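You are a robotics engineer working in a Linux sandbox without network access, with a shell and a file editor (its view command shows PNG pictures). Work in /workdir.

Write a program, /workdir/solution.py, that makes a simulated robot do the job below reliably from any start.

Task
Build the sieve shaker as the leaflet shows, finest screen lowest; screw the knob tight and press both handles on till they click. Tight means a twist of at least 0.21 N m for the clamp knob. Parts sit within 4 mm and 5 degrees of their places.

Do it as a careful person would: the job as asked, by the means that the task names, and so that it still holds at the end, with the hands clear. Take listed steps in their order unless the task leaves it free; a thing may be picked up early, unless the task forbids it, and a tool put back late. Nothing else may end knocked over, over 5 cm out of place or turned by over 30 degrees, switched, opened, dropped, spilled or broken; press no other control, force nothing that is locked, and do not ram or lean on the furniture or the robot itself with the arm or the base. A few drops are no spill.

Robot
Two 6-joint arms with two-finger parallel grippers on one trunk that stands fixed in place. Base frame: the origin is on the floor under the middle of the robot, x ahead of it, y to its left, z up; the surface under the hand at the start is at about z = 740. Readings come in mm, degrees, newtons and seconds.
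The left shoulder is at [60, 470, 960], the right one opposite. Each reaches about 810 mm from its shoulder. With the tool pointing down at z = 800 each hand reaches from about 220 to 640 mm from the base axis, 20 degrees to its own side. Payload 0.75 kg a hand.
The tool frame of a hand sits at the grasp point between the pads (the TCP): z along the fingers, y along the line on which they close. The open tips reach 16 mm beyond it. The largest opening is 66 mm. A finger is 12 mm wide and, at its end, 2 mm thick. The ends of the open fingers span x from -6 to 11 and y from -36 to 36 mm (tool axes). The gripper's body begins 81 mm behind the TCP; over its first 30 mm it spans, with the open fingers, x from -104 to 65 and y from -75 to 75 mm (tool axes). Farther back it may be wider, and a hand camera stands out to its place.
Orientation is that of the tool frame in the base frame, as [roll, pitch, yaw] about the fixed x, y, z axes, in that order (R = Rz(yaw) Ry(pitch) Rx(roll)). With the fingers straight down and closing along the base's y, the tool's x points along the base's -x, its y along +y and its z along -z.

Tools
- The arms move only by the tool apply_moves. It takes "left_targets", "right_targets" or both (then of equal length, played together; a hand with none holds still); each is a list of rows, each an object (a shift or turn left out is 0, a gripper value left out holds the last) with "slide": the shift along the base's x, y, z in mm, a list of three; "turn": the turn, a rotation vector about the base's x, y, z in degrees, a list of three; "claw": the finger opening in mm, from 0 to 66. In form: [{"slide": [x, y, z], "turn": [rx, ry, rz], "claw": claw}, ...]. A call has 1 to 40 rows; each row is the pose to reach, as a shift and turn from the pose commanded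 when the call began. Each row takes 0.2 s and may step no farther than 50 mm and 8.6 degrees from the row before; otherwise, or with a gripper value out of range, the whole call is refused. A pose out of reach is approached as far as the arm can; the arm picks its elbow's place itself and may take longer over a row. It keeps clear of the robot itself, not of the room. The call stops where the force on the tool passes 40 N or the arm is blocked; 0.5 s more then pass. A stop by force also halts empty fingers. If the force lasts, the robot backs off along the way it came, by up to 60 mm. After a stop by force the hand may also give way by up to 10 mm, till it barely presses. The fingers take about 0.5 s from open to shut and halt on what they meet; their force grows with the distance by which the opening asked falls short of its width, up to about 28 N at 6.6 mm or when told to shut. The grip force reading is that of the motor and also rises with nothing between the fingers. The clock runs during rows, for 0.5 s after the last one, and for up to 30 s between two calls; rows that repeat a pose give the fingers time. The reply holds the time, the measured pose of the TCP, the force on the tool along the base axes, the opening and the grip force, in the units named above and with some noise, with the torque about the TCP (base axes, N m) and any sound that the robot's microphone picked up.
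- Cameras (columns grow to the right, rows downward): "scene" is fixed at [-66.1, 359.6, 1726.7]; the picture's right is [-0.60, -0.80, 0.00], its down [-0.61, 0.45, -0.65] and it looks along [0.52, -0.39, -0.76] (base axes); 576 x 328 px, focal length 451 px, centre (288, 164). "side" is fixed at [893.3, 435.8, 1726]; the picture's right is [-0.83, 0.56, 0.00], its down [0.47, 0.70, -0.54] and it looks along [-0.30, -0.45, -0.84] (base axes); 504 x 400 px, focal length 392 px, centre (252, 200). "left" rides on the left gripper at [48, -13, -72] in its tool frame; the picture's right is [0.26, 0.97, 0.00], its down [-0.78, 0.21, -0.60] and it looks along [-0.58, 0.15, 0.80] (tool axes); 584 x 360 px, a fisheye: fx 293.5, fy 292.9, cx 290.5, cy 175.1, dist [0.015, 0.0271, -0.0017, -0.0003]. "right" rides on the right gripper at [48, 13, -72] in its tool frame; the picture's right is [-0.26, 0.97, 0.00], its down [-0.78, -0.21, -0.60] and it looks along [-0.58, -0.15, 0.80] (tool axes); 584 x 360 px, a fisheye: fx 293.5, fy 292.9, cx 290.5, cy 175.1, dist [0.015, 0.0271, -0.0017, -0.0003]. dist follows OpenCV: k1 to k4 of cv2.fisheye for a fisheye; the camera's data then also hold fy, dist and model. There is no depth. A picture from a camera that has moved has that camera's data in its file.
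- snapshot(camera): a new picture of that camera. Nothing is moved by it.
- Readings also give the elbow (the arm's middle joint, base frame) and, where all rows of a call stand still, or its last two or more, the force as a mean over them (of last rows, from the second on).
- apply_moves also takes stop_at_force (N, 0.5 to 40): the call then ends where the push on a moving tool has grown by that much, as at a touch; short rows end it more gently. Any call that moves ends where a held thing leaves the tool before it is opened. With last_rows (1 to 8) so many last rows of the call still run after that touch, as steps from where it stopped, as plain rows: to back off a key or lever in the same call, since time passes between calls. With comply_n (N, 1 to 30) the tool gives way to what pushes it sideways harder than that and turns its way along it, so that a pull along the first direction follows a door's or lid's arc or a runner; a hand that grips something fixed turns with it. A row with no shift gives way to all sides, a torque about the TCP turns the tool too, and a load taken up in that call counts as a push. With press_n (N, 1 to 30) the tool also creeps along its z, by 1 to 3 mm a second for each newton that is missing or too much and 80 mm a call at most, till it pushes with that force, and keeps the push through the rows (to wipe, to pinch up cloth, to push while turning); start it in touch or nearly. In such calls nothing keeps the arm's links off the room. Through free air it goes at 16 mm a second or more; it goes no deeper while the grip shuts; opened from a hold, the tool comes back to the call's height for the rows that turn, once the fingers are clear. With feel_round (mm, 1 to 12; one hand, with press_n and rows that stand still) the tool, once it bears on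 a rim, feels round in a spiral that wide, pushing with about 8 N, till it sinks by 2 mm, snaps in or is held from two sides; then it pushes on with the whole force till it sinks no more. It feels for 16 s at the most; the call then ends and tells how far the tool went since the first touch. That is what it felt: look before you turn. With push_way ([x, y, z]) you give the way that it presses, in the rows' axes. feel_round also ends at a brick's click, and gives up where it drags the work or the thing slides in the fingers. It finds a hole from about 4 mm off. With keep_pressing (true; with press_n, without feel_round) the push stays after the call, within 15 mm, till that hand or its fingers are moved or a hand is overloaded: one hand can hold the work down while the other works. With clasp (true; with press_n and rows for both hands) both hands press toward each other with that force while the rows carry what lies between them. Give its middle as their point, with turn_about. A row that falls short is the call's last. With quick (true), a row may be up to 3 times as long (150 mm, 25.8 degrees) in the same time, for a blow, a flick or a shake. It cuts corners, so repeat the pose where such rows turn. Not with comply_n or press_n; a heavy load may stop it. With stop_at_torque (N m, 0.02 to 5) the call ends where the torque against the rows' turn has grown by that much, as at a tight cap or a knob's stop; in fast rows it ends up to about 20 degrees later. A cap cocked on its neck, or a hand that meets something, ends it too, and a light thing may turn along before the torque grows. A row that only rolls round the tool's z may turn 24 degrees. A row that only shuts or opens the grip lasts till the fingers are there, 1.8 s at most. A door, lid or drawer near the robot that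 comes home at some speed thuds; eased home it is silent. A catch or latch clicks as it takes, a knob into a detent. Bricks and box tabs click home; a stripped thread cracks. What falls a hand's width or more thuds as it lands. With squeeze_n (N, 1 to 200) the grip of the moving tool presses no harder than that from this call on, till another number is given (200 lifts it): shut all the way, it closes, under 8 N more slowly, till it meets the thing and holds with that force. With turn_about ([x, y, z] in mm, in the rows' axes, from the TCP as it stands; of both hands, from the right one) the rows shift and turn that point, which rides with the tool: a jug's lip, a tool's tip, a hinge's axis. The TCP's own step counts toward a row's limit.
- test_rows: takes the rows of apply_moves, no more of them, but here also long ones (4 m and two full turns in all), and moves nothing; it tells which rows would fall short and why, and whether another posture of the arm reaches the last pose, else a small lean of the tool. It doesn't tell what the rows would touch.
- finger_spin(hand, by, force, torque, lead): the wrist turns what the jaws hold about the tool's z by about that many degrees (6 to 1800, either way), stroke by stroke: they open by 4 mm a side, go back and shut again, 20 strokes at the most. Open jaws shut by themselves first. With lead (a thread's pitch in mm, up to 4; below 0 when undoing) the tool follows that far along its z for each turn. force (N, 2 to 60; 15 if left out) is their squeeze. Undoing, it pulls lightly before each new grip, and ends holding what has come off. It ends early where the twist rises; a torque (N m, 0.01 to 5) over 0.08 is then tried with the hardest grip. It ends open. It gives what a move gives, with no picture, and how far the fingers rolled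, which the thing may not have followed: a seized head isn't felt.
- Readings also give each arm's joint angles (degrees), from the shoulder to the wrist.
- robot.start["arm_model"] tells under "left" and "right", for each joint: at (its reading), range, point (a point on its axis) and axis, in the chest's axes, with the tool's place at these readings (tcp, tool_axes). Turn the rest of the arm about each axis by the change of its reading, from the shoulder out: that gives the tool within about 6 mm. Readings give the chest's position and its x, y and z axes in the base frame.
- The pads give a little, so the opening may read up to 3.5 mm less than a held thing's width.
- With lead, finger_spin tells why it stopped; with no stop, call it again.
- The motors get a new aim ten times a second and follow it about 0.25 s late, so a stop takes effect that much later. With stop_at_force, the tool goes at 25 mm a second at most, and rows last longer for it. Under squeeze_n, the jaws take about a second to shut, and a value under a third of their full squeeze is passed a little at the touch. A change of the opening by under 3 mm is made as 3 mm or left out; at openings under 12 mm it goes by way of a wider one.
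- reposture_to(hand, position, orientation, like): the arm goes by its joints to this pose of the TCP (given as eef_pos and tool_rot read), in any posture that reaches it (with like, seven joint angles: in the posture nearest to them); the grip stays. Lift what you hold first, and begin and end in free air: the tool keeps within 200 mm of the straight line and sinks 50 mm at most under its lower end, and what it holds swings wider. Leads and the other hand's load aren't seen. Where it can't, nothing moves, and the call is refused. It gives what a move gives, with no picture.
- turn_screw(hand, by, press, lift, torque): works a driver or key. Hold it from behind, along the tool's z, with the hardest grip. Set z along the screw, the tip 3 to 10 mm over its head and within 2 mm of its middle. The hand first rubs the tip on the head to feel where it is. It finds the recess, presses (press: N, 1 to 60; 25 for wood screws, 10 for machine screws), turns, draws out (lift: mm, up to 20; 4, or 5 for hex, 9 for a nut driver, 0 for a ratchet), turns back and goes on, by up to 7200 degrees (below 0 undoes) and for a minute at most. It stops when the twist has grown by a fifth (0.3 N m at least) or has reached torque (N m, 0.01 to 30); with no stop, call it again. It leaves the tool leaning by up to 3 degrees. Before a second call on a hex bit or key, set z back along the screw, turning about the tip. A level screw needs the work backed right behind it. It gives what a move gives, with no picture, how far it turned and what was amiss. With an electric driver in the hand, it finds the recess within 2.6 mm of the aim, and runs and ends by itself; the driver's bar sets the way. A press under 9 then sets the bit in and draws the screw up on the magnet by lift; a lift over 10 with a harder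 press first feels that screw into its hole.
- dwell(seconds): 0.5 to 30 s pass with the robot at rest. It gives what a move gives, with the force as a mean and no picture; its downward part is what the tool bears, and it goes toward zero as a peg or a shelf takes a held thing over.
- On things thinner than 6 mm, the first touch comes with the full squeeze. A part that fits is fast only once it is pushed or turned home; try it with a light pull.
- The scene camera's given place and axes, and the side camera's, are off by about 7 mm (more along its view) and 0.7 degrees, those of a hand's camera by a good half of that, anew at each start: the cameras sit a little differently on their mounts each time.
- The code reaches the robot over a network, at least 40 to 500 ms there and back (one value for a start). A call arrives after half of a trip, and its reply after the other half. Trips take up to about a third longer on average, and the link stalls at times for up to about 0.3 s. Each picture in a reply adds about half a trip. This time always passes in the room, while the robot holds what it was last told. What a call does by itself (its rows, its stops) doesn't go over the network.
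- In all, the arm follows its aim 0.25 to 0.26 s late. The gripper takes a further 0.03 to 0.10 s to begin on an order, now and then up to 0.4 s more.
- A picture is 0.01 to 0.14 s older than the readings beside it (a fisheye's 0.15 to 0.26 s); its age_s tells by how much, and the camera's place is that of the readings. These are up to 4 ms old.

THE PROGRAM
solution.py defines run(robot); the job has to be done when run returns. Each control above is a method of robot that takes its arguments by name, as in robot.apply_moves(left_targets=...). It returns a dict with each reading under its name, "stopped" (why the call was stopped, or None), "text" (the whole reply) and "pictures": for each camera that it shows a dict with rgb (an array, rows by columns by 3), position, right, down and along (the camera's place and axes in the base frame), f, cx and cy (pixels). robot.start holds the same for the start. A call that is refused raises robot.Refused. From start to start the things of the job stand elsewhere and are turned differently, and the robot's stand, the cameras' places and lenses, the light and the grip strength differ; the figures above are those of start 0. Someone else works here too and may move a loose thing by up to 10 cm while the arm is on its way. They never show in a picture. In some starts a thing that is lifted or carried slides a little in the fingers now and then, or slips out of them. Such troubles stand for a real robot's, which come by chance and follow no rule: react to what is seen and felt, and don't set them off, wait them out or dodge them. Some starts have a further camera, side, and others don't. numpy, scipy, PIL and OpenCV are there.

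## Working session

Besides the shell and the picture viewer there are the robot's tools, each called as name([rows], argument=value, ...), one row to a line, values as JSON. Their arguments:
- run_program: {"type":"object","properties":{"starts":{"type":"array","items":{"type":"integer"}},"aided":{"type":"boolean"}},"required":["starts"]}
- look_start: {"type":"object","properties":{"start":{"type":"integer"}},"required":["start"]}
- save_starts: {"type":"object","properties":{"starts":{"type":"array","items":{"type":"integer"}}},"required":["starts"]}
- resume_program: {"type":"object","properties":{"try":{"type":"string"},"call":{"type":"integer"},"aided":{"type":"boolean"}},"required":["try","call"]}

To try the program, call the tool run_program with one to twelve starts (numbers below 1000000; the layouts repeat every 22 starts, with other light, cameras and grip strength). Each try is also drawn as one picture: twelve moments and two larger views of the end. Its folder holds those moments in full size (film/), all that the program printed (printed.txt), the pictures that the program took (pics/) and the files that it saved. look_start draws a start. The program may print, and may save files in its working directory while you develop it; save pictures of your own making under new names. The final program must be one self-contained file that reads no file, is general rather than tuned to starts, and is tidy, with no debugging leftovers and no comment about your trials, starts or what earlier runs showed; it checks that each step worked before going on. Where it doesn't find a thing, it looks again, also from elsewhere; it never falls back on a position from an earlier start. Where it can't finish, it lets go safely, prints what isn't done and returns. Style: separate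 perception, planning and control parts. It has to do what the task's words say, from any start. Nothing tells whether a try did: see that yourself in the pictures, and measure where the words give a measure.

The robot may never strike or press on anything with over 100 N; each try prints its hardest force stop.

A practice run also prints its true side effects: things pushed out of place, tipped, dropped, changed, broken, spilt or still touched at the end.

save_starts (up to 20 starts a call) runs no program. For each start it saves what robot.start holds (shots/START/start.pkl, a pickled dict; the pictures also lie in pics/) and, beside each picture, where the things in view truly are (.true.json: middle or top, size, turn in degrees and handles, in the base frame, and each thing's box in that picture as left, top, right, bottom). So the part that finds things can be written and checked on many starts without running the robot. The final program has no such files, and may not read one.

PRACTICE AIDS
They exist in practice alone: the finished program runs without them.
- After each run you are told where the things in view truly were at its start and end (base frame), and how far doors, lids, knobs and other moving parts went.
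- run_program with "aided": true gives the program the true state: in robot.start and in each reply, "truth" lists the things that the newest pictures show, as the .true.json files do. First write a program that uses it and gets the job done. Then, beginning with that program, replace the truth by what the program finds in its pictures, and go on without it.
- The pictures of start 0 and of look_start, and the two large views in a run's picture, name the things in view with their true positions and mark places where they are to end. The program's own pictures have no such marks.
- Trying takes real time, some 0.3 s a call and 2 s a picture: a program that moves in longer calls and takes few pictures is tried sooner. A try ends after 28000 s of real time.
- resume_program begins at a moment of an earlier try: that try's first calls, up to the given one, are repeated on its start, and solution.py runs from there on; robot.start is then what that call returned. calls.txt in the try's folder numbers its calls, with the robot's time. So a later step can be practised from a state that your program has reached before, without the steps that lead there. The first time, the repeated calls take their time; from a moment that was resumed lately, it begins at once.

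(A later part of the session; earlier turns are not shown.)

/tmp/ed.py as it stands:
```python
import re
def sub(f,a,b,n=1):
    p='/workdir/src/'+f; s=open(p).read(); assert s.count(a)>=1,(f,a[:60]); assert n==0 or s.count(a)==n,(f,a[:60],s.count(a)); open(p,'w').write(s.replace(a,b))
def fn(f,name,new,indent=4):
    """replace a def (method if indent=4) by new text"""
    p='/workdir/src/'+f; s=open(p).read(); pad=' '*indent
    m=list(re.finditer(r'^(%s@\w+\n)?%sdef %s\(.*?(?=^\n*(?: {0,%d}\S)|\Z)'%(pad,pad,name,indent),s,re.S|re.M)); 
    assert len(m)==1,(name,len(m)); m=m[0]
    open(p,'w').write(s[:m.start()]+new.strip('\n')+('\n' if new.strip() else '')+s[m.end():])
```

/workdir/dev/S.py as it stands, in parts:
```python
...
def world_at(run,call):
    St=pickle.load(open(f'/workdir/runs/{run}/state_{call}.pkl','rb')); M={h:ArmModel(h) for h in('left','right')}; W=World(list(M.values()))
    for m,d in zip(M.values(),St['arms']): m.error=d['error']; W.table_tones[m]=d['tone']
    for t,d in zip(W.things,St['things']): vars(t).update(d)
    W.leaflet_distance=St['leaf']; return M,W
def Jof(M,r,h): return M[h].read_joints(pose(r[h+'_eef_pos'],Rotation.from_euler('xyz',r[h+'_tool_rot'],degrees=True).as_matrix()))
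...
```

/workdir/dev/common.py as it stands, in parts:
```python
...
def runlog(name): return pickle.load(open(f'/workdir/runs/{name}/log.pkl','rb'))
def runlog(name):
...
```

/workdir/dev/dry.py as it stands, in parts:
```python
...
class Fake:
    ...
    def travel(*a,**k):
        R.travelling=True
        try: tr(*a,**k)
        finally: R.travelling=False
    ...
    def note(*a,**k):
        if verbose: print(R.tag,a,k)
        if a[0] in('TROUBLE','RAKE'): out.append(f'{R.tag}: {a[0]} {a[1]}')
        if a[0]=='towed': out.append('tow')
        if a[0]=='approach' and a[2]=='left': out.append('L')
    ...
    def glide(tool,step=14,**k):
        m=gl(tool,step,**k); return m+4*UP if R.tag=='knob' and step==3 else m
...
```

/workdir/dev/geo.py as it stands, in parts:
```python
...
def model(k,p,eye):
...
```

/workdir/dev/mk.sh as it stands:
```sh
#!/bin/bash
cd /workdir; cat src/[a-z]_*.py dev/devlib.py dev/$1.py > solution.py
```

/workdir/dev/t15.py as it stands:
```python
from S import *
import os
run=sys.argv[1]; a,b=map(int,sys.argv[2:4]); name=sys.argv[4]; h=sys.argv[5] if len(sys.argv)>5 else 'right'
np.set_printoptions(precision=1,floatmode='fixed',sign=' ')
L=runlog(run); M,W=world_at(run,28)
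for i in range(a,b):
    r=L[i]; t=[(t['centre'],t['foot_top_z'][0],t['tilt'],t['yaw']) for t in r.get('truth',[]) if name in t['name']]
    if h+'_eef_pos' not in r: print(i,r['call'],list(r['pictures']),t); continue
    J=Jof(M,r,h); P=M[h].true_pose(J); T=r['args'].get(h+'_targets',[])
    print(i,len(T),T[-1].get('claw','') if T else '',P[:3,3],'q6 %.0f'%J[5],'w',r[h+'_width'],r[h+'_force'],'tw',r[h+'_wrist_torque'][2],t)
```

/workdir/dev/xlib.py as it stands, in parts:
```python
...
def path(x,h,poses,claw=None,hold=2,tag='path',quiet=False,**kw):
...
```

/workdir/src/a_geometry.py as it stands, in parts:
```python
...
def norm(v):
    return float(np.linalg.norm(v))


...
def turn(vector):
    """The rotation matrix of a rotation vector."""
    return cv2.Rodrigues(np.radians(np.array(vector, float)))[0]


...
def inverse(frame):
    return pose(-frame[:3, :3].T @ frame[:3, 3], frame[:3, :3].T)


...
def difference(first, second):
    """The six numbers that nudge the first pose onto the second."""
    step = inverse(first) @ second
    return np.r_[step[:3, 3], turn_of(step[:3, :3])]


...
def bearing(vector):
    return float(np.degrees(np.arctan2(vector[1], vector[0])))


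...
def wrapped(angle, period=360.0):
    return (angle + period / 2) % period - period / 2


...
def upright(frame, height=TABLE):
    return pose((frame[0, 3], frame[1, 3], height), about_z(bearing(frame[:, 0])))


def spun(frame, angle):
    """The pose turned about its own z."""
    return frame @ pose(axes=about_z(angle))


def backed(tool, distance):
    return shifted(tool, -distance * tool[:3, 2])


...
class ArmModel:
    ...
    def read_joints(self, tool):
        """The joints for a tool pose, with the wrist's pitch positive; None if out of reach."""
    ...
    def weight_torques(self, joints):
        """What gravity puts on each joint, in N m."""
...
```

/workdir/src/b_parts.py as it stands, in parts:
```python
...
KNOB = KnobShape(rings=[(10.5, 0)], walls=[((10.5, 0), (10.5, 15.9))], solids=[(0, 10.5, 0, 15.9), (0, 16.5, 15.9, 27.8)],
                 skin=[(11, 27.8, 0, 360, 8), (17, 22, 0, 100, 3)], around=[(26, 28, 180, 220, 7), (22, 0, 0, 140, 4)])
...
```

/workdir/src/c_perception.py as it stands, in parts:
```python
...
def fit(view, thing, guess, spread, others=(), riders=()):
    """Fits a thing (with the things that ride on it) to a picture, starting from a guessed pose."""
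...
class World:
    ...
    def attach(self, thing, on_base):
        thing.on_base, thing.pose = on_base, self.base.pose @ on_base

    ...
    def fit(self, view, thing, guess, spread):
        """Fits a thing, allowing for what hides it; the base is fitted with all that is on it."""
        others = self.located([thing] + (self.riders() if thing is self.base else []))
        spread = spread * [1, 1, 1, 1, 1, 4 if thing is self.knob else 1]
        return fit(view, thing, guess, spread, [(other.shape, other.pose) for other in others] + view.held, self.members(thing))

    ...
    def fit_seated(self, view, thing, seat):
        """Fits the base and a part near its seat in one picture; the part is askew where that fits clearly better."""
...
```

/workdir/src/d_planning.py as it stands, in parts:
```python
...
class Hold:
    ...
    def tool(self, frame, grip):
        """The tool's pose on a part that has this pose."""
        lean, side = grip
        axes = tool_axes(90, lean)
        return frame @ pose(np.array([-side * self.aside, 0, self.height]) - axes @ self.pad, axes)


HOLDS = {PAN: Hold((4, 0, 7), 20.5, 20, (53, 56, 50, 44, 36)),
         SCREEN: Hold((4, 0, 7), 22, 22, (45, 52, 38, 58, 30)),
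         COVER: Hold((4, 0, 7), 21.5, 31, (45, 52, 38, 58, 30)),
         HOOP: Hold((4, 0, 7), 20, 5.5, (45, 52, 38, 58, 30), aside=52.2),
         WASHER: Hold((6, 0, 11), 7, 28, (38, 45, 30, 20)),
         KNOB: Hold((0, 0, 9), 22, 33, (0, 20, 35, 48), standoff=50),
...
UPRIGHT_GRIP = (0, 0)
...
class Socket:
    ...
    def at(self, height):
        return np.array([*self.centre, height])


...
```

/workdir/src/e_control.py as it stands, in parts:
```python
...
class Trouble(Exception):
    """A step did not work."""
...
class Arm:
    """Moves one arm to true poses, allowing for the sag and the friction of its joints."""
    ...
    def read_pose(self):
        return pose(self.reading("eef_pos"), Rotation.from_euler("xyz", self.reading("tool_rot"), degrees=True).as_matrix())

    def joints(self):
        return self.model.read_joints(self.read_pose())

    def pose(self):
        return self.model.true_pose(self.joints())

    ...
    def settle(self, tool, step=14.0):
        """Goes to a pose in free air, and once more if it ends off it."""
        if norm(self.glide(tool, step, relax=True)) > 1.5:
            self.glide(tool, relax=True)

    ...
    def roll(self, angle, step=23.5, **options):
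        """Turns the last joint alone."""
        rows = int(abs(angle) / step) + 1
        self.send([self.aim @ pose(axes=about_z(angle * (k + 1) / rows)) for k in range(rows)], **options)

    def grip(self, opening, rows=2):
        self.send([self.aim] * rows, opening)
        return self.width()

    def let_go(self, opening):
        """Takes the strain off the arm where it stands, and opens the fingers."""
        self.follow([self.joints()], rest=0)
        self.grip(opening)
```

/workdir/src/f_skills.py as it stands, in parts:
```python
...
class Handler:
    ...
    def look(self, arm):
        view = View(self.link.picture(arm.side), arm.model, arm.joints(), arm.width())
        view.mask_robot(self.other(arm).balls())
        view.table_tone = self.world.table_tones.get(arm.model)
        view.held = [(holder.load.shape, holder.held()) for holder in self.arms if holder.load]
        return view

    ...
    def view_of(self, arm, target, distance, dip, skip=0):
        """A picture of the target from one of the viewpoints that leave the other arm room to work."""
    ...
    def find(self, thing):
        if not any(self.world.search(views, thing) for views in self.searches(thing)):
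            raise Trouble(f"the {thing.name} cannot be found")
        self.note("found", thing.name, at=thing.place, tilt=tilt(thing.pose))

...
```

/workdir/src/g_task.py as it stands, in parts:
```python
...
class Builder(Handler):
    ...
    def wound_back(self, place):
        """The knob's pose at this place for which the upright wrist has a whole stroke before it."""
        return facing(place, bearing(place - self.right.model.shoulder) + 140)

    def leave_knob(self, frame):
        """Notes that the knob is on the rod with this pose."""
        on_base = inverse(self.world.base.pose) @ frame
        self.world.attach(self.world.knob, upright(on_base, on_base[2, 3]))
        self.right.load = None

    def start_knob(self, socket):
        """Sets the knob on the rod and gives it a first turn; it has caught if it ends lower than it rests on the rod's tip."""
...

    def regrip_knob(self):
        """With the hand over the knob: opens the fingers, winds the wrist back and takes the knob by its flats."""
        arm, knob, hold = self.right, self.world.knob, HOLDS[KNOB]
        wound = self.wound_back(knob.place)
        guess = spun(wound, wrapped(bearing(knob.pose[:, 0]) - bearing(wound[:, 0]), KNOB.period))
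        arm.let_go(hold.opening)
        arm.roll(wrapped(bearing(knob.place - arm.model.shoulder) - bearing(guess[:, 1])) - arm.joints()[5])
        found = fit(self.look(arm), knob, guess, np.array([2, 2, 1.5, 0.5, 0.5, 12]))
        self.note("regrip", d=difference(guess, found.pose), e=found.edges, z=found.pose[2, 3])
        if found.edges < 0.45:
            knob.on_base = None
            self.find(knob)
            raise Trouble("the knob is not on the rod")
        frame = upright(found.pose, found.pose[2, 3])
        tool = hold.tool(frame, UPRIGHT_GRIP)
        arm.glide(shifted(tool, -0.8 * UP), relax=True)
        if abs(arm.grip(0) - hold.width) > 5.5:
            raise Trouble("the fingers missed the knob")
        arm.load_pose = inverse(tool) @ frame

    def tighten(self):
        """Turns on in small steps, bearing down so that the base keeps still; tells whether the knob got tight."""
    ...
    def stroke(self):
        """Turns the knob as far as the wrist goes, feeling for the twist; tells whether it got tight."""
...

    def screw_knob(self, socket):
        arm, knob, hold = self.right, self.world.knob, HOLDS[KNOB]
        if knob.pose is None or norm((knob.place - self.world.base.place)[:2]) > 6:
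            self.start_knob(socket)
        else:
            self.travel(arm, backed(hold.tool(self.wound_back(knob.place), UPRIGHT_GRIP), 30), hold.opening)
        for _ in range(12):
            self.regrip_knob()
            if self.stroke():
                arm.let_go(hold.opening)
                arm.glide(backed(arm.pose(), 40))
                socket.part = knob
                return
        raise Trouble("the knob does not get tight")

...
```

```bash
cd /workdir/dev; python t15.py 021_start3 280 372 knob | cut -c1-200; python t16.py 021_start1 021_start3 021_start5 021_start7 021_start10 2>&1 | head -30
```

```text
280 4  [ 451.1 -156.8  796.8] q6 16 w 31.3 [0.1, 0.1, -5.1] tw 0.07 [([454.0, -160.0, 781.0], 766.0, 1, -69.0)]
281 40  [ 560.2 -324.4  984.4] q6 -139 w 31.3 [-11.4, -4.0, -4.5] tw -0.04 [([560.0, -327.0, 969.0], 954.0, 1, 63.0)]
282 3  [ 562.2 -327.6  986.8] q6 -142 w 31.3 [-5.7, -2.2, -2.3] tw -0.03 [([562.0, -330.0, 971.0], 956.0, 1, 66.0)]
283 snapshot ['right'] [([562.0, -330.0, 971.0], 956.0, 1, 66.0)]
284 5  [ 561.6 -331.4  968.7] q6 -143 w 31.3 [14.1, 3.6, 2.0] tw -0.02 [([562.0, -334.0, 953.0], 938.0, 1, 66.0)]
285 4  [ 561.0 -331.6  965.1] q6 -143 w 31.3 [11.5, 3.6, 5.2] tw 0.02 [([561.0, -334.0, 949.0], 935.0, 1, 66.0)]
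286 3  [ 563.5 -327.8  968.1] q6 -142 w 31.3 [-9.8, -3.0, -2.9] tw 0.01 [([563.0, -330.0, 952.0], 938.0, 0, 65.0)]
287 25  [ 562.7 -327.1  963.0] q6 -143 w 31.3 [-7.7, -2.0, 1.8] tw 0.01 [([563.0, -329.0, 947.0], 932.0, 1, 66.0)]
288 1  [ 562.5 -327.2  963.0] q6 -143 w 31.3 [11.9, 3.7, 7.6] tw -0.04 [([563.0, -329.0, 947.0], 932.0, 1, 66.0)]
289 13  [ 562.4 -325.3  962.4] q6 152 w 31.3 [0.5, 0.9, -1.4] tw 0.04 [([563.0, -329.0, 946.0], 931.0, 0, 132.0)]
290 1  [ 562.5 -325.3  962.4] q6 152 w 31.3 [8.7, 2.7, 2.7] tw 0.01 [([563.0, -329.0, 946.0], 931.0, 0, 132.0)]
291 2 53.0 [ 562.5 -325.3  962.4] q6 152 w 53.5 [0.9, -0.1, 0.2] tw 0.01 [([563.0, -329.0, 946.0], 931.0, 0, 132.0)]
292 13  [ 562.7 -325.4  962.1] q6 -145 w 53.5 [4.8, 1.8, 0.5] tw -0.03 [([563.0, -329.0, 946.0], 931.0, 0, 132.0)]
293 snapshot ['right'] [([563.0, -329.0, 946.0], 931.0, 0, 132.0)]
294 3  [ 560.9 -328.3  959.1] q6 -148 w 53.5 [-3.9, -1.5, -2.6] tw 0.03 [([563.0, -329.0, 946.0], 931.0, 0, 132.0)]
295 2 0.0 [ 561.1 -325.0  959.3] q6 -148 w 31.6 [9.1, 2.5, 1.3] tw 0.06 [([562.0, -328.0, 946.0], 931.0, 0, 132.0)]
296 2  [ 561.0 -325.0  959.2] q6 -116 w 31.6 [4.6, 2.1, 0.3] tw 0.03 [([562.0, -328.0, 946.0], 931.0, 0, 100.0)]
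297 2  [ 560.9 -325.0  959.2] q6 -84 w 31.6 [-3.4, -1.0, -0.4] tw 0.03 [([562.0, -328.0, 946.0], 931.0, 0, 68.0)]
298 2  [ 561.1 -325.0  959.0] q6 -52 w 31.6 [10.2, 2.6, 3.2] tw 0.05 [([562.0, -328.0, 945.0], 931.0, 0, 36.0)]
299 2  [ 560.8 -324.9  959.0] q6 -20 w 31.6 [-0.7, -0.3, 0.1] tw 0.03 [([562.0, -328.0, 945.0], 931.0, 0, 4.0)]
300 2  [ 560.9 -324.9  958.9] q6 12 w 31.6 [-4.1, -1.0, -0.1] tw 0.0 [([562.0, -328.0, 945.0], 931.0, 0, -28.0)]
301 2  [ 559.9 -324.9  958.7] q6 44 w 31.6 [-10.5, -2.3, -1.8] tw 0.03 [([562.0, -328.0, 945.0], 931.0, 0, -60.0)]
302 2  [ 559.9 -324.8  958.4] q6 76 w 31.6 [3.3, 1.3, 0.8] tw 0.02 [([561.0, -328.0, 945.0], 931.0, 0, -92.0)]
303 2  [ 559.8 -324.8  958.4] q6 108 w 31.6 [-12.1, -4.0, -1.2] tw 0.1 [([561.0, -328.0, 945.0], 930.0, 0, -124.0)]
304 2  [ 559.8 -324.8  958.2] q6 140 w 31.6 [-1.2, -0.6, 0.8] tw 0.05 [([561.0, -328.0, 945.0], 930.0, 0, -156.0)]
305 1  [ 559.9 -324.8  958.2] q6 140 w 31.6 [2.5, 1.3, -0.3] tw -0.02 [([561.0, -328.0, 945.0], 930.0, 0, -156.0)]
306 2 53.0 [ 559.9 -324.9  958.2] q6 140 w 53.5 [2.2, 0.7, 0.5] tw -0.02 [([561.0, -328.0, 945.0], 930.0, 0, -156.0)]
307 13  [ 559.0 -325.5  955.7] q6 -158 w 53.5 [5.7, 2.4, 0.5] tw 0.0 [([561.0, -328.0, 945.0], 930.0, 0, -156.0)]
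308 snapshot ['right'] [([561.0, -328.0, 945.0], 930.0, 0, -156.0)]
309 3  [ 558.8 -325.3  952.2] q6 -160 w 53.5 [0.8, 1.0, -4.1] tw 0.02 [([561.0, -328.0, 945.0], 930.0, 0, -156.0)]
310 2 0.0 [ 558.1 -324.7  952.5] q6 -160 w 31.6 [-2.8, -0.4, -1.2] tw -0.03 [([561.0, -328.0, 945.0], 930.0, 0, -156.0)]
311 2  [ 557.9 -324.1  952.4] q6 -128 w 31.6 [7.4, 1.7, 0.7] tw 0.06 [([561.0, -328.0, 945.0], 930.0, 0, 173.0)]
312 2  [ 557.9 -323.5  952.5] q6 -96 w 31.6 [4.2, 2.0, 0.0] tw 0.05 [([560.0, -328.0, 945.0], 930.0, 0, 141.0)]
313 2  [ 558.5 -323.3  952.5] q6 -65 w 31.6 [5.4, 1.6, -0.7] tw 0.05 [([559.0, -328.0, 945.0], 930.0, 0, 109.0)]
314 2  [ 557.7 -324.1  952.6] q6 -32 w 31.6 [-6.1, -2.4, -3.2] tw 0.04 [([558.0, -329.0, 945.0], 930.0, 0, 77.0)]
315 2  [ 557.9 -324.6  952.6] q6 0 w 31.6 [-6.7, -2.7, -4.1] tw 0.04 [([558.0, -328.0, 945.0], 930.0, 0, 44.0)]
316 2  [ 557.4 -325.3  953.2] q6 32 w 31.6 [-12.8, -4.2, -6.7] tw 0.01 [([557.0, -328.0, 945.0], 931.0, 0, 13.0)]
317 2  [ 558.3 -326.3  953.2] q6 64 w 31.6 [-6.0, -1.6, -2.2] tw 0.06 [([558.0, -328.0, 945.0], 931.0, 1, -20.0)]
318 2  [ 558.5 -327.2  953.5] q6 96 w 31.6 [-0.5, -0.3, 0.2] tw 0.05 [([560.0, -329.0, 945.0], 931.0, 1, -51.0)]
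319 2  [ 558.3 -327.4  953.4] q6 127 w 31.6 [-4.2, -1.9, 0.6] tw 0.05 [([560.0, -329.0, 945.0], 930.0, 1, -83.0)]
320 2  [ 558.7 -327.4  953.3] q6 160 w 31.6 [-7.6, -2.8, -1.5] tw 0.04 [([562.0, -330.0, 945.0], 930.0, 1, -115.0)]
321 1  [ 558.8 -329.8  951.6] q6 160 w 31.6 [6.3, 0.8, 3.3] tw -0.01 [([561.0, -332.0, 944.0], 929.0, 0, -116.0)]
322 2 53.0 [ 558.7 -329.3  951.7] q6 159 w 52.7 [3.9, 1.3, -1.3] tw -0.01 [([561.0, -332.0, 944.0], 929.0, 0, -116.0)]
323 13  [ 559.0 -328.2  952.1] q6 -138 w 52.7 [-0.1, -0.2, -1.5] tw 0.03 [([561.0, -332.0, 944.0], 929.0, 0, -116.0)]
324 snapshot ['right'] [([561.0, -332.0, 944.0], 929.0, 0, -116.0)]
325 3  [ 559.8 -327.8  950.9] q6 -141 w 52.7 [12.2, 4.5, 0.9] tw 0.0 [([561.0, -332.0, 944.0], 929.0, 0, -116.0)]
326 2 0.0 [ 559.3 -329.3  950.9] q6 -141 w 31.6 [8.1, 1.7, 0.3] tw 0.0 [([561.0, -333.0, 944.0], 929.0, 0, -116.0)]
327 2  [ 559.3 -328.9  950.7] q6 -109 w 31.6 [3.8, 0.8, 0.4] tw 0.04 [([561.0, -333.0, 944.0], 929.0, 0, -147.0)]
328 2  [ 559.5 -328.8  950.7] q6 -77 w 31.6 [2.8, 0.5, 0.6] tw 0.02 [([561.0, -333.0, 944.0], 929.0, 0, -179.0)]
329 2  [ 558.6 -329.0  950.7] q6 -45 w 31.6 [-3.6, -1.0, -1.6] tw 0.0 [([560.0, -333.0, 944.0], 929.0, 0, 149.0)]
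330 2  [ 558.3 -329.6  950.4] q6 -13 w 31.6 [1.3, 0.1, -0.3] tw 0.04 [([559.0, -333.0, 943.0], 929.0, 0, 117.0)]
331 2  [ 557.8 -329.4  950.7] q6 19 w 31.6 [-13.0, -4.0, -5.1] tw 0.05 [([559.0, -333.0, 944.0], 929.0, 0, 85.0)]
332 2  [ 557.8 -329.6  950.7] q6 51 w 31.6 [-7.1, -2.2, -3.6] tw 0.0 [([559.0, -333.0, 944.0], 929.0, 0, 53.0)]
333 2  [ 558.2 -330.6  950.6] q6 83 w 31.6 [-0.4, -1.1, -0.1] tw 0.09 [([559.0, -333.0, 943.0], 929.0, 0, 21.0)]
334 2  [ 557.9 -331.0  950.1] q6 115 w 31.6 [9.8, 2.8, 3.1] tw 0.04 [([559.0, -334.0, 943.0], 928.0, 0, -11.0)]
335 2  [ 557.5 -330.8  950.2] q6 147 w 31.6 [8.1, 2.0, 0.8] tw 0.06 [([559.0, -334.0, 943.0], 928.0, 0, -43.0)]
336 1  [ 557.4 -330.8  950.2] q6 147 w 31.6 [-0.1, 0.8, -0.1] tw 0.05 [([559.0, -334.0, 943.0], 928.0, 0, -43.0)]
337 2 53.0 [ 557.4 -330.8  950.2] q6 147 w 52.7 [4.4, 1.9, 0.0] tw -0.01 [([559.0, -334.0, 943.0], 928.0, 0, -43.0)]
338 13  [ 557.9 -331.2  949.9] q6 -151 w 52.7 [-1.4, 0.6, -1.0] tw 0.04 [([559.0, -334.0, 943.0], 928.0, 0, -43.0)]
339 snapshot ['right'] [([559.0, -334.0, 943.0], 928.0, 0, -43.0)]
340 3  [ 554.9 -330.8  947.5] q6 -153 w 52.7 [11.1, 3.3, 1.5] tw -0.01 [([559.0, -334.0, 943.0], 928.0, 0, -43.0)]
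341 2 0.0 [ 554.4 -329.1  947.6] q6 -154 w 30.0 [11.0, 4.0, 4.1] tw -0.03 [([559.0, -333.0, 943.0], 928.0, 0, -43.0)]
342 2  [ 554.3 -327.5  947.6] q6 -122 w 30.0 [4.4, 1.3, 0.6] tw 0.03 [([558.0, -333.0, 943.0], 928.0, 0, -74.0)]
343 2  [ 554.5 -325.9  947.7] q6 -90 w 30.0 [12.3, 5.3, 3.1] tw 0.02 [([557.0, -332.0, 943.0], 928.0, 0, -106.0)]
344 2  [ 554.0 -326.4  947.5] q6 -58 w 30.0 [11.2, 4.2, -0.7] tw 0.05 [([554.0, -333.0, 942.0], 928.0, 0, -138.0)]
345 2  [ 553.6 -327.3  947.6] q6 -26 w 30.0 [-6.2, -1.5, -5.9] tw 0.01 [([553.0, -333.0, 943.0], 928.0, 0, -170.0)]
346 2  [ 553.5 -330.2  947.2] q6 6 w 30.0 [-4.3, -1.7, -0.6] tw 0.09 [([552.0, -334.0, 942.0], 928.0, 0, 158.0)]
347 2  [ 553.1 -331.1  947.4] q6 38 w 30.0 [-10.0, -3.0, -2.1] tw 0.07 [([552.0, -333.0, 943.0], 928.0, 0, 126.0)]
348 2  [ 553.6 -332.9  947.3] q6 70 w 30.0 [-1.8, -1.3, 0.1] tw 0.06 [([553.0, -334.0, 943.0], 928.0, 0, 93.0)]
349 2  [ 553.5 -333.8  947.4] q6 102 w 30.0 [-5.8, -1.5, -2.3] tw 0.07 [([555.0, -334.0, 943.0], 928.0, 0, 61.0)]
350 2  [ 554.0 -334.6  947.4] q6 134 w 30.0 [-1.4, -0.8, -0.5] tw 0.07 [([557.0, -335.0, 943.0], 928.0, 0, 29.0)]
351 1  [ 554.3 -336.2  946.4] q6 134 w 30.0 [3.4, 1.0, -0.4] tw -0.04 [([557.0, -337.0, 942.0], 927.0, 0, 29.0)]
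352 2 53.0 [ 553.5 -335.6  946.8] q6 134 w 53.2 [-4.0, -1.1, -2.7] tw 0.0 [([557.0, -337.0, 942.0], 927.0, 0, 29.0)]
353 13  [ 553.8 -335.5  946.6] q6 -164 w 53.2 [9.0, 1.9, 1.1] tw -0.01 [([557.0, -337.0, 942.0], 927.0, 0, 29.0)]
354 snapshot ['right'] [([557.0, -337.0, 942.0], 927.0, 0, 29.0)]
355 3  [ 549.8 -334.6  944.7] q6 -165 w 53.2 [-0.8, -0.6, -2.4] tw -0.01 [([557.0, -337.0, 942.0], 927.0, 0, 29.0)]
356 2 0.0 [ 549.2 -333.3  946.3] q6 -165 w 30.0 [1.6, -0.3, 0.3] tw 0.0 [([557.0, -337.0, 942.0], 927.0, 0, 29.0)]
357 2  [ 549.5 -330.0  946.6] q6 -134 w 30.0 [0.0, 1.8, 0.1] tw 0.05 [([556.0, -337.0, 942.0], 927.0, 0, -2.0)]
358 2  [ 548.6 -326.1  946.5] q6 -102 w 30.0 [-0.1, 1.1, -0.1] tw 0.06 [([553.0, -335.0, 942.0], 927.0, 0, -34.0)]
359 2  [ 548.6 -324.3  946.3] q6 -70 w 30.0 [1.7, 3.0, 1.6] tw 0.03 [([549.0, -334.0, 942.0], 927.0, 0, -65.0)]
360 2  [ 549.1 -328.3  946.0] q6 -38 w 30.0 [-2.1, 0.6, -0.2] tw 0.07 [([547.0, -336.0, 941.0], 927.0, 0, -98.0)]
361 2  [ 550.2 -330.8  946.0] q6 -6 w 30.0 [-3.8, -0.9, -0.1] tw 0.03 [([545.0, -336.0, 941.0], 927.0, 0, -130.0)]
362 2  [ 549.7 -334.3  945.7] q6 26 w 30.0 [-7.2, -1.6, -2.0] tw 0.06 [([545.0, -336.0, 941.0], 927.0, 0, -163.0)]
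363 2  [ 550.2 -338.0  945.4] q6 58 w 30.0 [-1.1, -2.5, 1.2] tw 0.09 [([547.0, -337.0, 941.0], 927.0, 0, 165.0)]
364 2  [ 550.4 -340.9  945.6] q6 90 w 30.0 [0.0, -2.0, -0.7] tw 0.03 [([551.0, -338.0, 941.0], 926.0, 0, 133.0)]
365 2  [ 549.4 -341.1  945.0] q6 122 w 30.0 [1.7, -1.4, 2.8] tw 0.09 [([553.0, -338.0, 941.0], 926.0, 0, 101.0)]
366 2  [ 549.5 -339.5  945.1] q6 154 w 30.0 [-4.6, -1.8, 1.0] tw 0.03 [([556.0, -339.0, 941.0], 926.0, 0, 69.0)]
367 1  [ 549.6 -339.6  945.0] q6 154 w 30.0 [2.0, 0.6, -0.2] tw -0.07 [([556.0, -339.0, 941.0], 926.0, 0, 69.0)]
368 2 53.0 [ 549.6 -339.6  945.0] q6 154 w 52.9 [1.5, 0.3, -0.8] tw -0.04 [([556.0, -339.0, 941.0], 926.0, 0, 69.0)]
369 13  [ 549.5 -339.9  945.0] q6 -143 w 52.9 [4.3, 0.4, 0.6] tw -0.01 [([556.0, -339.0, 941.0], 926.0, 0, 69.0)]
370 snapshot ['right'] [([556.0, -339.0, 941.0], 926.0, 0, 69.0)]
371 33 66.0 [ 406.4 -381.1 1102.9] q6 -13 w 65.9 [2.9, 0.3, 1.4] tw 0.0 [([556.0, -339.0, 941.0], 926.0, 0, 69.0)]
021_start1 on_tip=0.40 z=-3.08 f 30.9/+1.2 30.2/+1.8 29.1/+2.2 28.0/+0.4 26.6/+1.7 25.7/+0.5 24.6/+0.1
021_start3 on_tip=0.32 z=-2.41 f 30.1/-1.2 28.4/-6.4 26.0/-5.3 21.1/-3.8 17.5/-2.9 14.2/+158.4 on_tip=-12.98 z=-14.31 f on_tip=-19.66 z=-23.67 f 23.8/-0.4
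021_start5 on_tip=-0.83 z=-3.37 f 32.0/-2.4 30.1/-2.0 29.1/-2.7 27.8/-2.5 26.7/-3.4 25.4/-1.8 24.9/-1.8
021_start7 on_tip=-0.80 z=-3.15 f 30.8/-1.6 29.3/-1.0 28.2/-4.2 26.6/-2.3 26.4/-4.3 24.7/-1.9 24.3/-3.8
021_start10 on_tip=0.17 z=-3.19 f 31.8/+0.7 30.8/+1.8 30.2/-0.9 28.7/+0.8 28.6/+1.2 26.1/+1.7 25.8/+1.6
276 aim-q+sag [ 0.12  0.55 -0.17  0.01 -0.25  0.32] q [38.9 38.3 78.0 -2.0 63.3 15.9] 0.0
278 aim-q+sag [ 0.04  0.37 -0.57  0.05  0.43  0.05] q [39.1 43.6 79.8 -2.0 56.1 15.7] 0.0
282 aim-q+sag [ 0.00  0.37 -0.13 -0.00 -0.11 -0.03] q [  16.3   35.1   51.8   -1.9   92.6 -142.1] 0.0
284 aim-q+sag [-0.24 -0.85  0.56  0.04 -0.10 -0.30] q [  15.5   35.0   55.3   -1.0   89.7 -142.9] 0.0
289 aim-q+sag [-0.31  0.42 -0.21  0.32  0.45  0.48] q [ 16.2  35.0  56.5  -1.1  87.8 152.0] 0.0
290 aim-q+sag [ 0.02  0.06 -0.10 -0.05  0.13  0.02] q [ 16.2  35.0  56.6  -1.1  87.7 151.9] 0.0
292 aim-q+sag [ 0.04  0.06 -0.16 -0.11  0.24 -0.49] q [  16.2   35.0   56.6   -1.1   87.5 -145.1] 0.0
294 aim-q+sag [ 0.27  0.17 -0.54 -0.08  0.12  0.30] q [  16.2   35.0   57.2   -1.9   87.7 -148.0] 0.0
304 aim-q+sag [-0.17  0.11 -0.60  0.08  0.17  0.58] q [ 16.7  35.0  57.3  -1.9  87.6 139.7] 0.0
305 aim-q+sag [ 0.00 -0.03  0.05 -0.00 -0.02 -0.10] q [ 16.7  35.1  57.2  -1.9  87.7 139.8] 0.0
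306 aim-q+sag [ 0.01 -0.02  0.04 -0.00 -0.02 -0.09] q [ 16.7  35.1  57.2  -1.9  87.6 139.8] 0.0
307 aim-q+sag [ 0.02 -0.11 -0.30  0.04  0.05 -0.43] q [  16.7   35.1   57.6   -2.0   87.6 -157.8] 0.0
309 aim-q+sag [ 0.05 -0.25 -0.79 -0.06  0.51 -0.09] q [  16.6   35.0   58.4   -1.9   86.7 -159.7] 0.0
321 aim-q+sag [ 0.27 -0.08 -0.18 -0.02  0.04 -0.04] q [ 16.2  35.1  58.4  -1.9  87.0 159.5] 0.0
323 aim-q+sag [ 0.08 -0.01 -0.21 -0.02  0.25 -0.33] q [  16.3   35.0   58.5   -2.0   86.8 -137.9] 0.0
325 aim-q+sag [-0.06 -0.42 -0.28 -0.03  0.44 -0.12] q [  16.3   34.9   58.9   -1.9   86.1 -140.5] 0.0
338 aim-q+sag [ 0.01  0.06 -0.16  0.07  0.25 -0.33] q [  16.1   34.6   59.6   -2.0   86.1 -150.8] 0.0
340 aim-q+sag [ 0.14 -0.30 -0.21  0.05  0.27  0.16] q [  16.2   33.6   61.9   -2.0   84.4 -153.4] 0.0
```

```bash
cd /workdir/dev; cat > t18.py <<'EOF'
from S import *
# replay aims; for relaxed moves in free air list joint residuals (q - goal), first and second pass
rows_all=[]
for run in sys.argv[1:]:
    L=runlog(run); M,W=world_at(run,28); 
    for h in('right',):
        m=M[h]; aim=None; prev=None
        for i,r in enumerate(L):
            a=r['args']
            if r['call']=='reposture_to' and a['hand']==h: aim=pose(a['position'],Rotation.from_euler('xyz',a['orientation'],degrees=True).as_matrix())
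            rows=a.get(h+'_targets')
            if not rows or aim is None: continue
            aim=pose(aim[:3,3]+rows[-1]['slide'],turn(rows[-1]['turn'])@aim[:3,:3]); q=Jof(M,r,h); qa=m.read_joints(aim)
            if qa is None: continue
            goal=qa+Arm.SAG*m.weight_torques(q)
            if len(rows)>2 and 'claw' not in rows[-1] and rows[-1]!=rows[-2] and rows[-2]==rows[-3]:
                miss=m.read_pose(q)[:3,3]-m.read_pose(goal)[:3,3]
                if prev and prev[0]==i-1 and len(rows)<=4 and norm(prev[2]-goal)<0.05: rows_all.append((run,i,prev[1],miss,prev[3],q-goal))
                prev=(i,miss,goal,q-goal)
A=np.array([r[2] for r in rows_all]);B=np.array([r[3] for r in rows_all]);QA=np.array([r[4] for r in rows_all]);QB=np.array([r[5] for r in rows_all])
print(len(A),'rms1',np.sqrt((A**2).mean(0)),'rms2',np.sqrt((B**2).mean(0)),'mean1',A.mean(0),'mean2',B.mean(0),'slope',(A*B).sum(0)/(A*A).sum(0))
print('joints',np.sqrt((QA**2).mean(0)),np.sqrt((QB**2).mean(0)),(QA*QB).sum(0)/(QA*QA).sum(0))
print(np.sort(np.linalg.norm(B,axis=1)))
EOF
python t18.py 021_start1 021_start3 021_start5 021_start7 021_start10 021_start8 020_start0 020_start2 020_start3 020_start5
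```

```text
0 rms1 nan rms2 nan mean1 nan mean2 nan slope nan
joints nan nan nan/workdir/dev/t18.py:21: RuntimeWarning: Mean of empty slice.
  print(len(A),'rms1',np.sqrt((A**2).mean(0)),'rms2',np.sqrt((B**2).mean(0)),'mean1',A.mean(0),'mean2',B.mean(0),'slope',(A*B).sum(0)/(A*A).sum(0))
numpy/_core/_methods.py:144: RuntimeWarning: invalid value encountered in scalar divide
  ret = ret.dtype.type(ret / rcount)
/workdir/dev/t18.py:21: RuntimeWarning: invalid value encountered in scalar divide
  print(len(A),'rms1',np.sqrt((A**2).mean(0)),'rms2',np.sqrt((B**2).mean(0)),'mean1',A.mean(0),'mean2',B.mean(0),'slope',(A*B).sum(0)/(A*A).sum(0))
/workdir/dev/t18.py:22: RuntimeWarning: Mean of empty slice.
  print('joints',np.sqrt((QA**2).mean(0)),np.sqrt((QB**2).mean(0)),(QA*QB).sum(0)/(QA*QA).sum(0))
/workdir/dev/t18.py:22: RuntimeWarning: invalid value encountered in scalar divide
  print('joints',np.sqrt((QA**2).mean(0)),np.sqrt((QB**2).mean(0)),(QA*QB).sum(0)/(QA*QA).sum(0))
Traceback (most recent call last):
  File "/workdir/dev/t18.py", line 23, in <module>
    print(np.sort(np.linalg.norm(B,axis=1)))
                  ~~~~~~~~~~~~~~^^^^^^^^^^
numpy.exceptions.AxisError: axis 1 is out of bounds for array of dimension 1
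```

```bash
cd /workdir/dev; sed -i 's/norm(prev\[2\]-goal)<0.05/norm(prev[2]-goal)<0.3/; s/rows\[-1\]!=rows\[-2\] and rows\[-2\]==rows\[-3\]/rows[-2]==rows[-3]/' t18.py; python t18.py 021_start1 021_start3 021_start5 021_start7 021_start10 021_start8  2>&1 | head; python t15.py 021_start3 274 281 knob; python - <<'EOF'
from S import *
L=runlog('021_start3')
for i in (277,278,279): print(i,L[i]['call'],L[i]['args'])
EOF
```

```text
/workdir/dev/t18.py:21: RuntimeWarning: Mean of empty slice.
  print(len(A),'rms1',np.sqrt((A**2).mean(0)),'rms2',np.sqrt((B**2).mean(0)),'mean1',A.mean(0),'mean2',B.mean(0),'slope',(A*B).sum(0)/(A*A).sum(0))
numpy/_core/_methods.py:144: RuntimeWarning: invalid value encountered in scalar divide
  ret = ret.dtype.type(ret / rcount)
/workdir/dev/t18.py:21: RuntimeWarning: invalid value encountered in scalar divide
  print(len(A),'rms1',np.sqrt((A**2).mean(0)),'rms2',np.sqrt((B**2).mean(0)),'mean1',A.mean(0),'mean2',B.mean(0),'slope',(A*B).sum(0)/(A*A).sum(0))
/workdir/dev/t18.py:22: RuntimeWarning: Mean of empty slice.
  print('joints',np.sqrt((QA**2).mean(0)),np.sqrt((QB**2).mean(0)),(QA*QB).sum(0)/(QA*QA).sum(0))
/workdir/dev/t18.py:22: RuntimeWarning: invalid value encountered in scalar divide
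  print('joints',np.sqrt((QA**2).mean(0)),np.sqrt((QB**2).mean(0)),(QA*QB).sum(0)/(QA*QA).sum(0))
274 18 66.0 [ 414.1 -369.7  945.1] q6 -17 w 65.9 [-0.9, 0.3, 0.0] tw 0.01 [([455.0, -159.0, 754.0], 740.0, 0, -69.0)]
275 snapshot ['right'] [([455.0, -159.0, 754.0], 740.0, 0, -69.0)]
276 10 53.0 [ 453.5 -157.4  825.0] q6 16 w 52.9 [-3.0, -2.0, 0.4] tw 0.02 [([455.0, -159.0, 754.0], 740.0, 0, -69.0)]
277 snapshot ['right'] [([455.0, -159.0, 754.0], 740.0, 0, -69.0)]
278 8  [ 451.7 -156.6  770.6] q6 16 w 52.9 [2.1, 1.3, -0.3] tw 0.01 [([455.0, -159.0, 754.0], 740.0, 0, -69.0)]
279 2 0.0 [ 451.8 -156.6  770.6] q6 16 w 31.3 [2.8, 1.1, -0.3] tw -0.01 [([455.0, -160.0, 755.0], 740.0, 0, -69.0)]
280 4  [ 451.1 -156.8  796.8] q6 16 w 31.3 [0.1, 0.1, -5.1] tw 0.07 [([454.0, -160.0, 781.0], 766.0, 1, -69.0)]
277 snapshot {'camera': 'right'}
278 apply_moves {'right_targets': [{'slide': [-2.8637175286053775, -2.2948415897571124, -13.478819502702095], 'turn': [-0.5274955971786716, 0.6423271506044402, 0.3813965873553073]}, {'slide': [-3.037581602424666, -1.9361690525038, -22.682920157141666], 'turn': [-0.535526784944983, 0.6712454191453269, 0.6750850208322444]}, {'slide': [-3.212141729870382, -1.5769638833116915, -31.886791054779792], 'turn': [-0.5354179436011043, 0.6987978464677851, 0.7679401953734024]}, {'slide': [-3.3872630479223744, -1.217362439216771, -41.090446009133416], 'turn': [-0.5351404318845795, 0.7264431481656369, 0.8597987507826993]}, {'slide': [-3.5628134908596394, -0.8575036285087094, -50.293900787125835], 'turn': [-0.5347413234335011, 0.7541517655430987, 0.9506588784579313]}, {'slide': [-3.7386639759330365, -0.49752881454108433, -59.49717312890755], 'turn': [-0.5342677295427507, 0.781894138012257, 1.0405195047957345]}, {'slide': [-3.7386639759330365, -0.49752881454108433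, -59.49717312890755], 'turn': [-0.5342677295427509, 0.7818941380122569, 1.0405195047957345]}, {'slide': [-0.16004937596591162, 1.4860178693695616, -51.24835008243838], 'turn': [0.05504707242410564, 0.05091050945804036, 0.755981050627464]}]}
279 apply_moves {'right_targets': [{'slide': [0.0, 0.0, 0.0], 'turn': [0.0, 0.0, 0.0], 'claw': 0.0}, {'slide': [0.0, 0.0, 0.0], 'turn': [0.0, 0.0, 0.0], 'claw': 0.0}]}
```

```bash
cd /workdir; python - <<'EOF'
import sys; sys.path.insert(0,'/tmp')
from ed import *
fn('g_task.py','regrip_knob','''
    def regrip_knob(self):
        """With the hand over the knob: opens the fingers, winds the wrist back and takes the knob by its flats."""
        arm, knob, hold = self.right, self.world.knob, HOLDS[KNOB]
        wound = self.wound_back(knob.place)
        guess = spun(wound, wrapped(bearing(knob.pose[:, 0]) - bearing(wound[:, 0]), KNOB.period))
        arm.let_go(hold.opening)
        arm.roll(wrapped(bearing(knob.place - arm.model.shoulder) - bearing(guess[:, 1])) - arm.joints()[5])
        found = fit(self.look(arm), knob, guess, np.array([2.5, 2.5, 2.5, 0.5, 0.5, 12]))
        self.note("regrip", d=difference(guess, found.pose), e=found.edges, z=found.pose[2, 3])
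        if found.edges < 0.45:
            arm.glide(backed(arm.pose(), 35))
            raise Trouble("the knob is not to be seen on the rod")
        frame = upright(found.pose, found.pose[2, 3])
        arm.settle(hold.tool(frame, UPRIGHT_GRIP))
        arm.load_pose = inverse(arm.pose()) @ frame
        self.note("in hand", at=arm.load_pose[:3, 3])
        arm.load_pose[1, 3] = 0
        if abs(arm.grip(0) - hold.width) > 5.5:
            raise Trouble("the fingers missed the knob")
''')
fn('g_task.py','screw_knob','''
    def rejoin_knob(self):
        """Looks whether the knob is still on the rod; if so, brings the open hand over it."""
        arm, world, knob, hold = self.right, self.world, self.world.knob, HOLDS[KNOB]
        found = world.fit_seated(self.view_of(arm, knob.place, 220, 42), knob, knob.on_base[:3, 3])
        self.note("rejoin", e=found.edges, at=found.edges and found.pose[:3, 3])
        if found.edges > 0.42:
            self.leave_knob(found.pose)
            self.travel(arm, backed(hold.tool(self.wound_back(knob.place), UPRIGHT_GRIP), 30), hold.opening)
        else:
            knob.on_base = None
            self.find(knob)

    def screw_knob(self, socket):
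        arm, knob = self.right, self.world.knob
        if knob.on_base is not None:
            self.rejoin_knob()
        if knob.on_base is None:
            self.start_knob(socket)
        for _ in range(12):
            self.regrip_knob()
            if self.stroke():
                arm.let_go(HOLDS[KNOB].opening)
                arm.glide(backed(arm.pose(), 40))
                self.world.attach(knob, pose(socket.at(socket.seat), knob.on_base[:3, :3]))
                socket.part = knob
                return
        raise Trouble("the knob does not get tight")
''')
EOF
dev/mk.sh y1; cd dev; timeout 500 python dry.py "[1]" 2>&1 | tail -5
```

```text
1 OK cpu22 t676 gap 15.4 pressing handle 2 home right high 1091 fine screen reach 518 L tow
```

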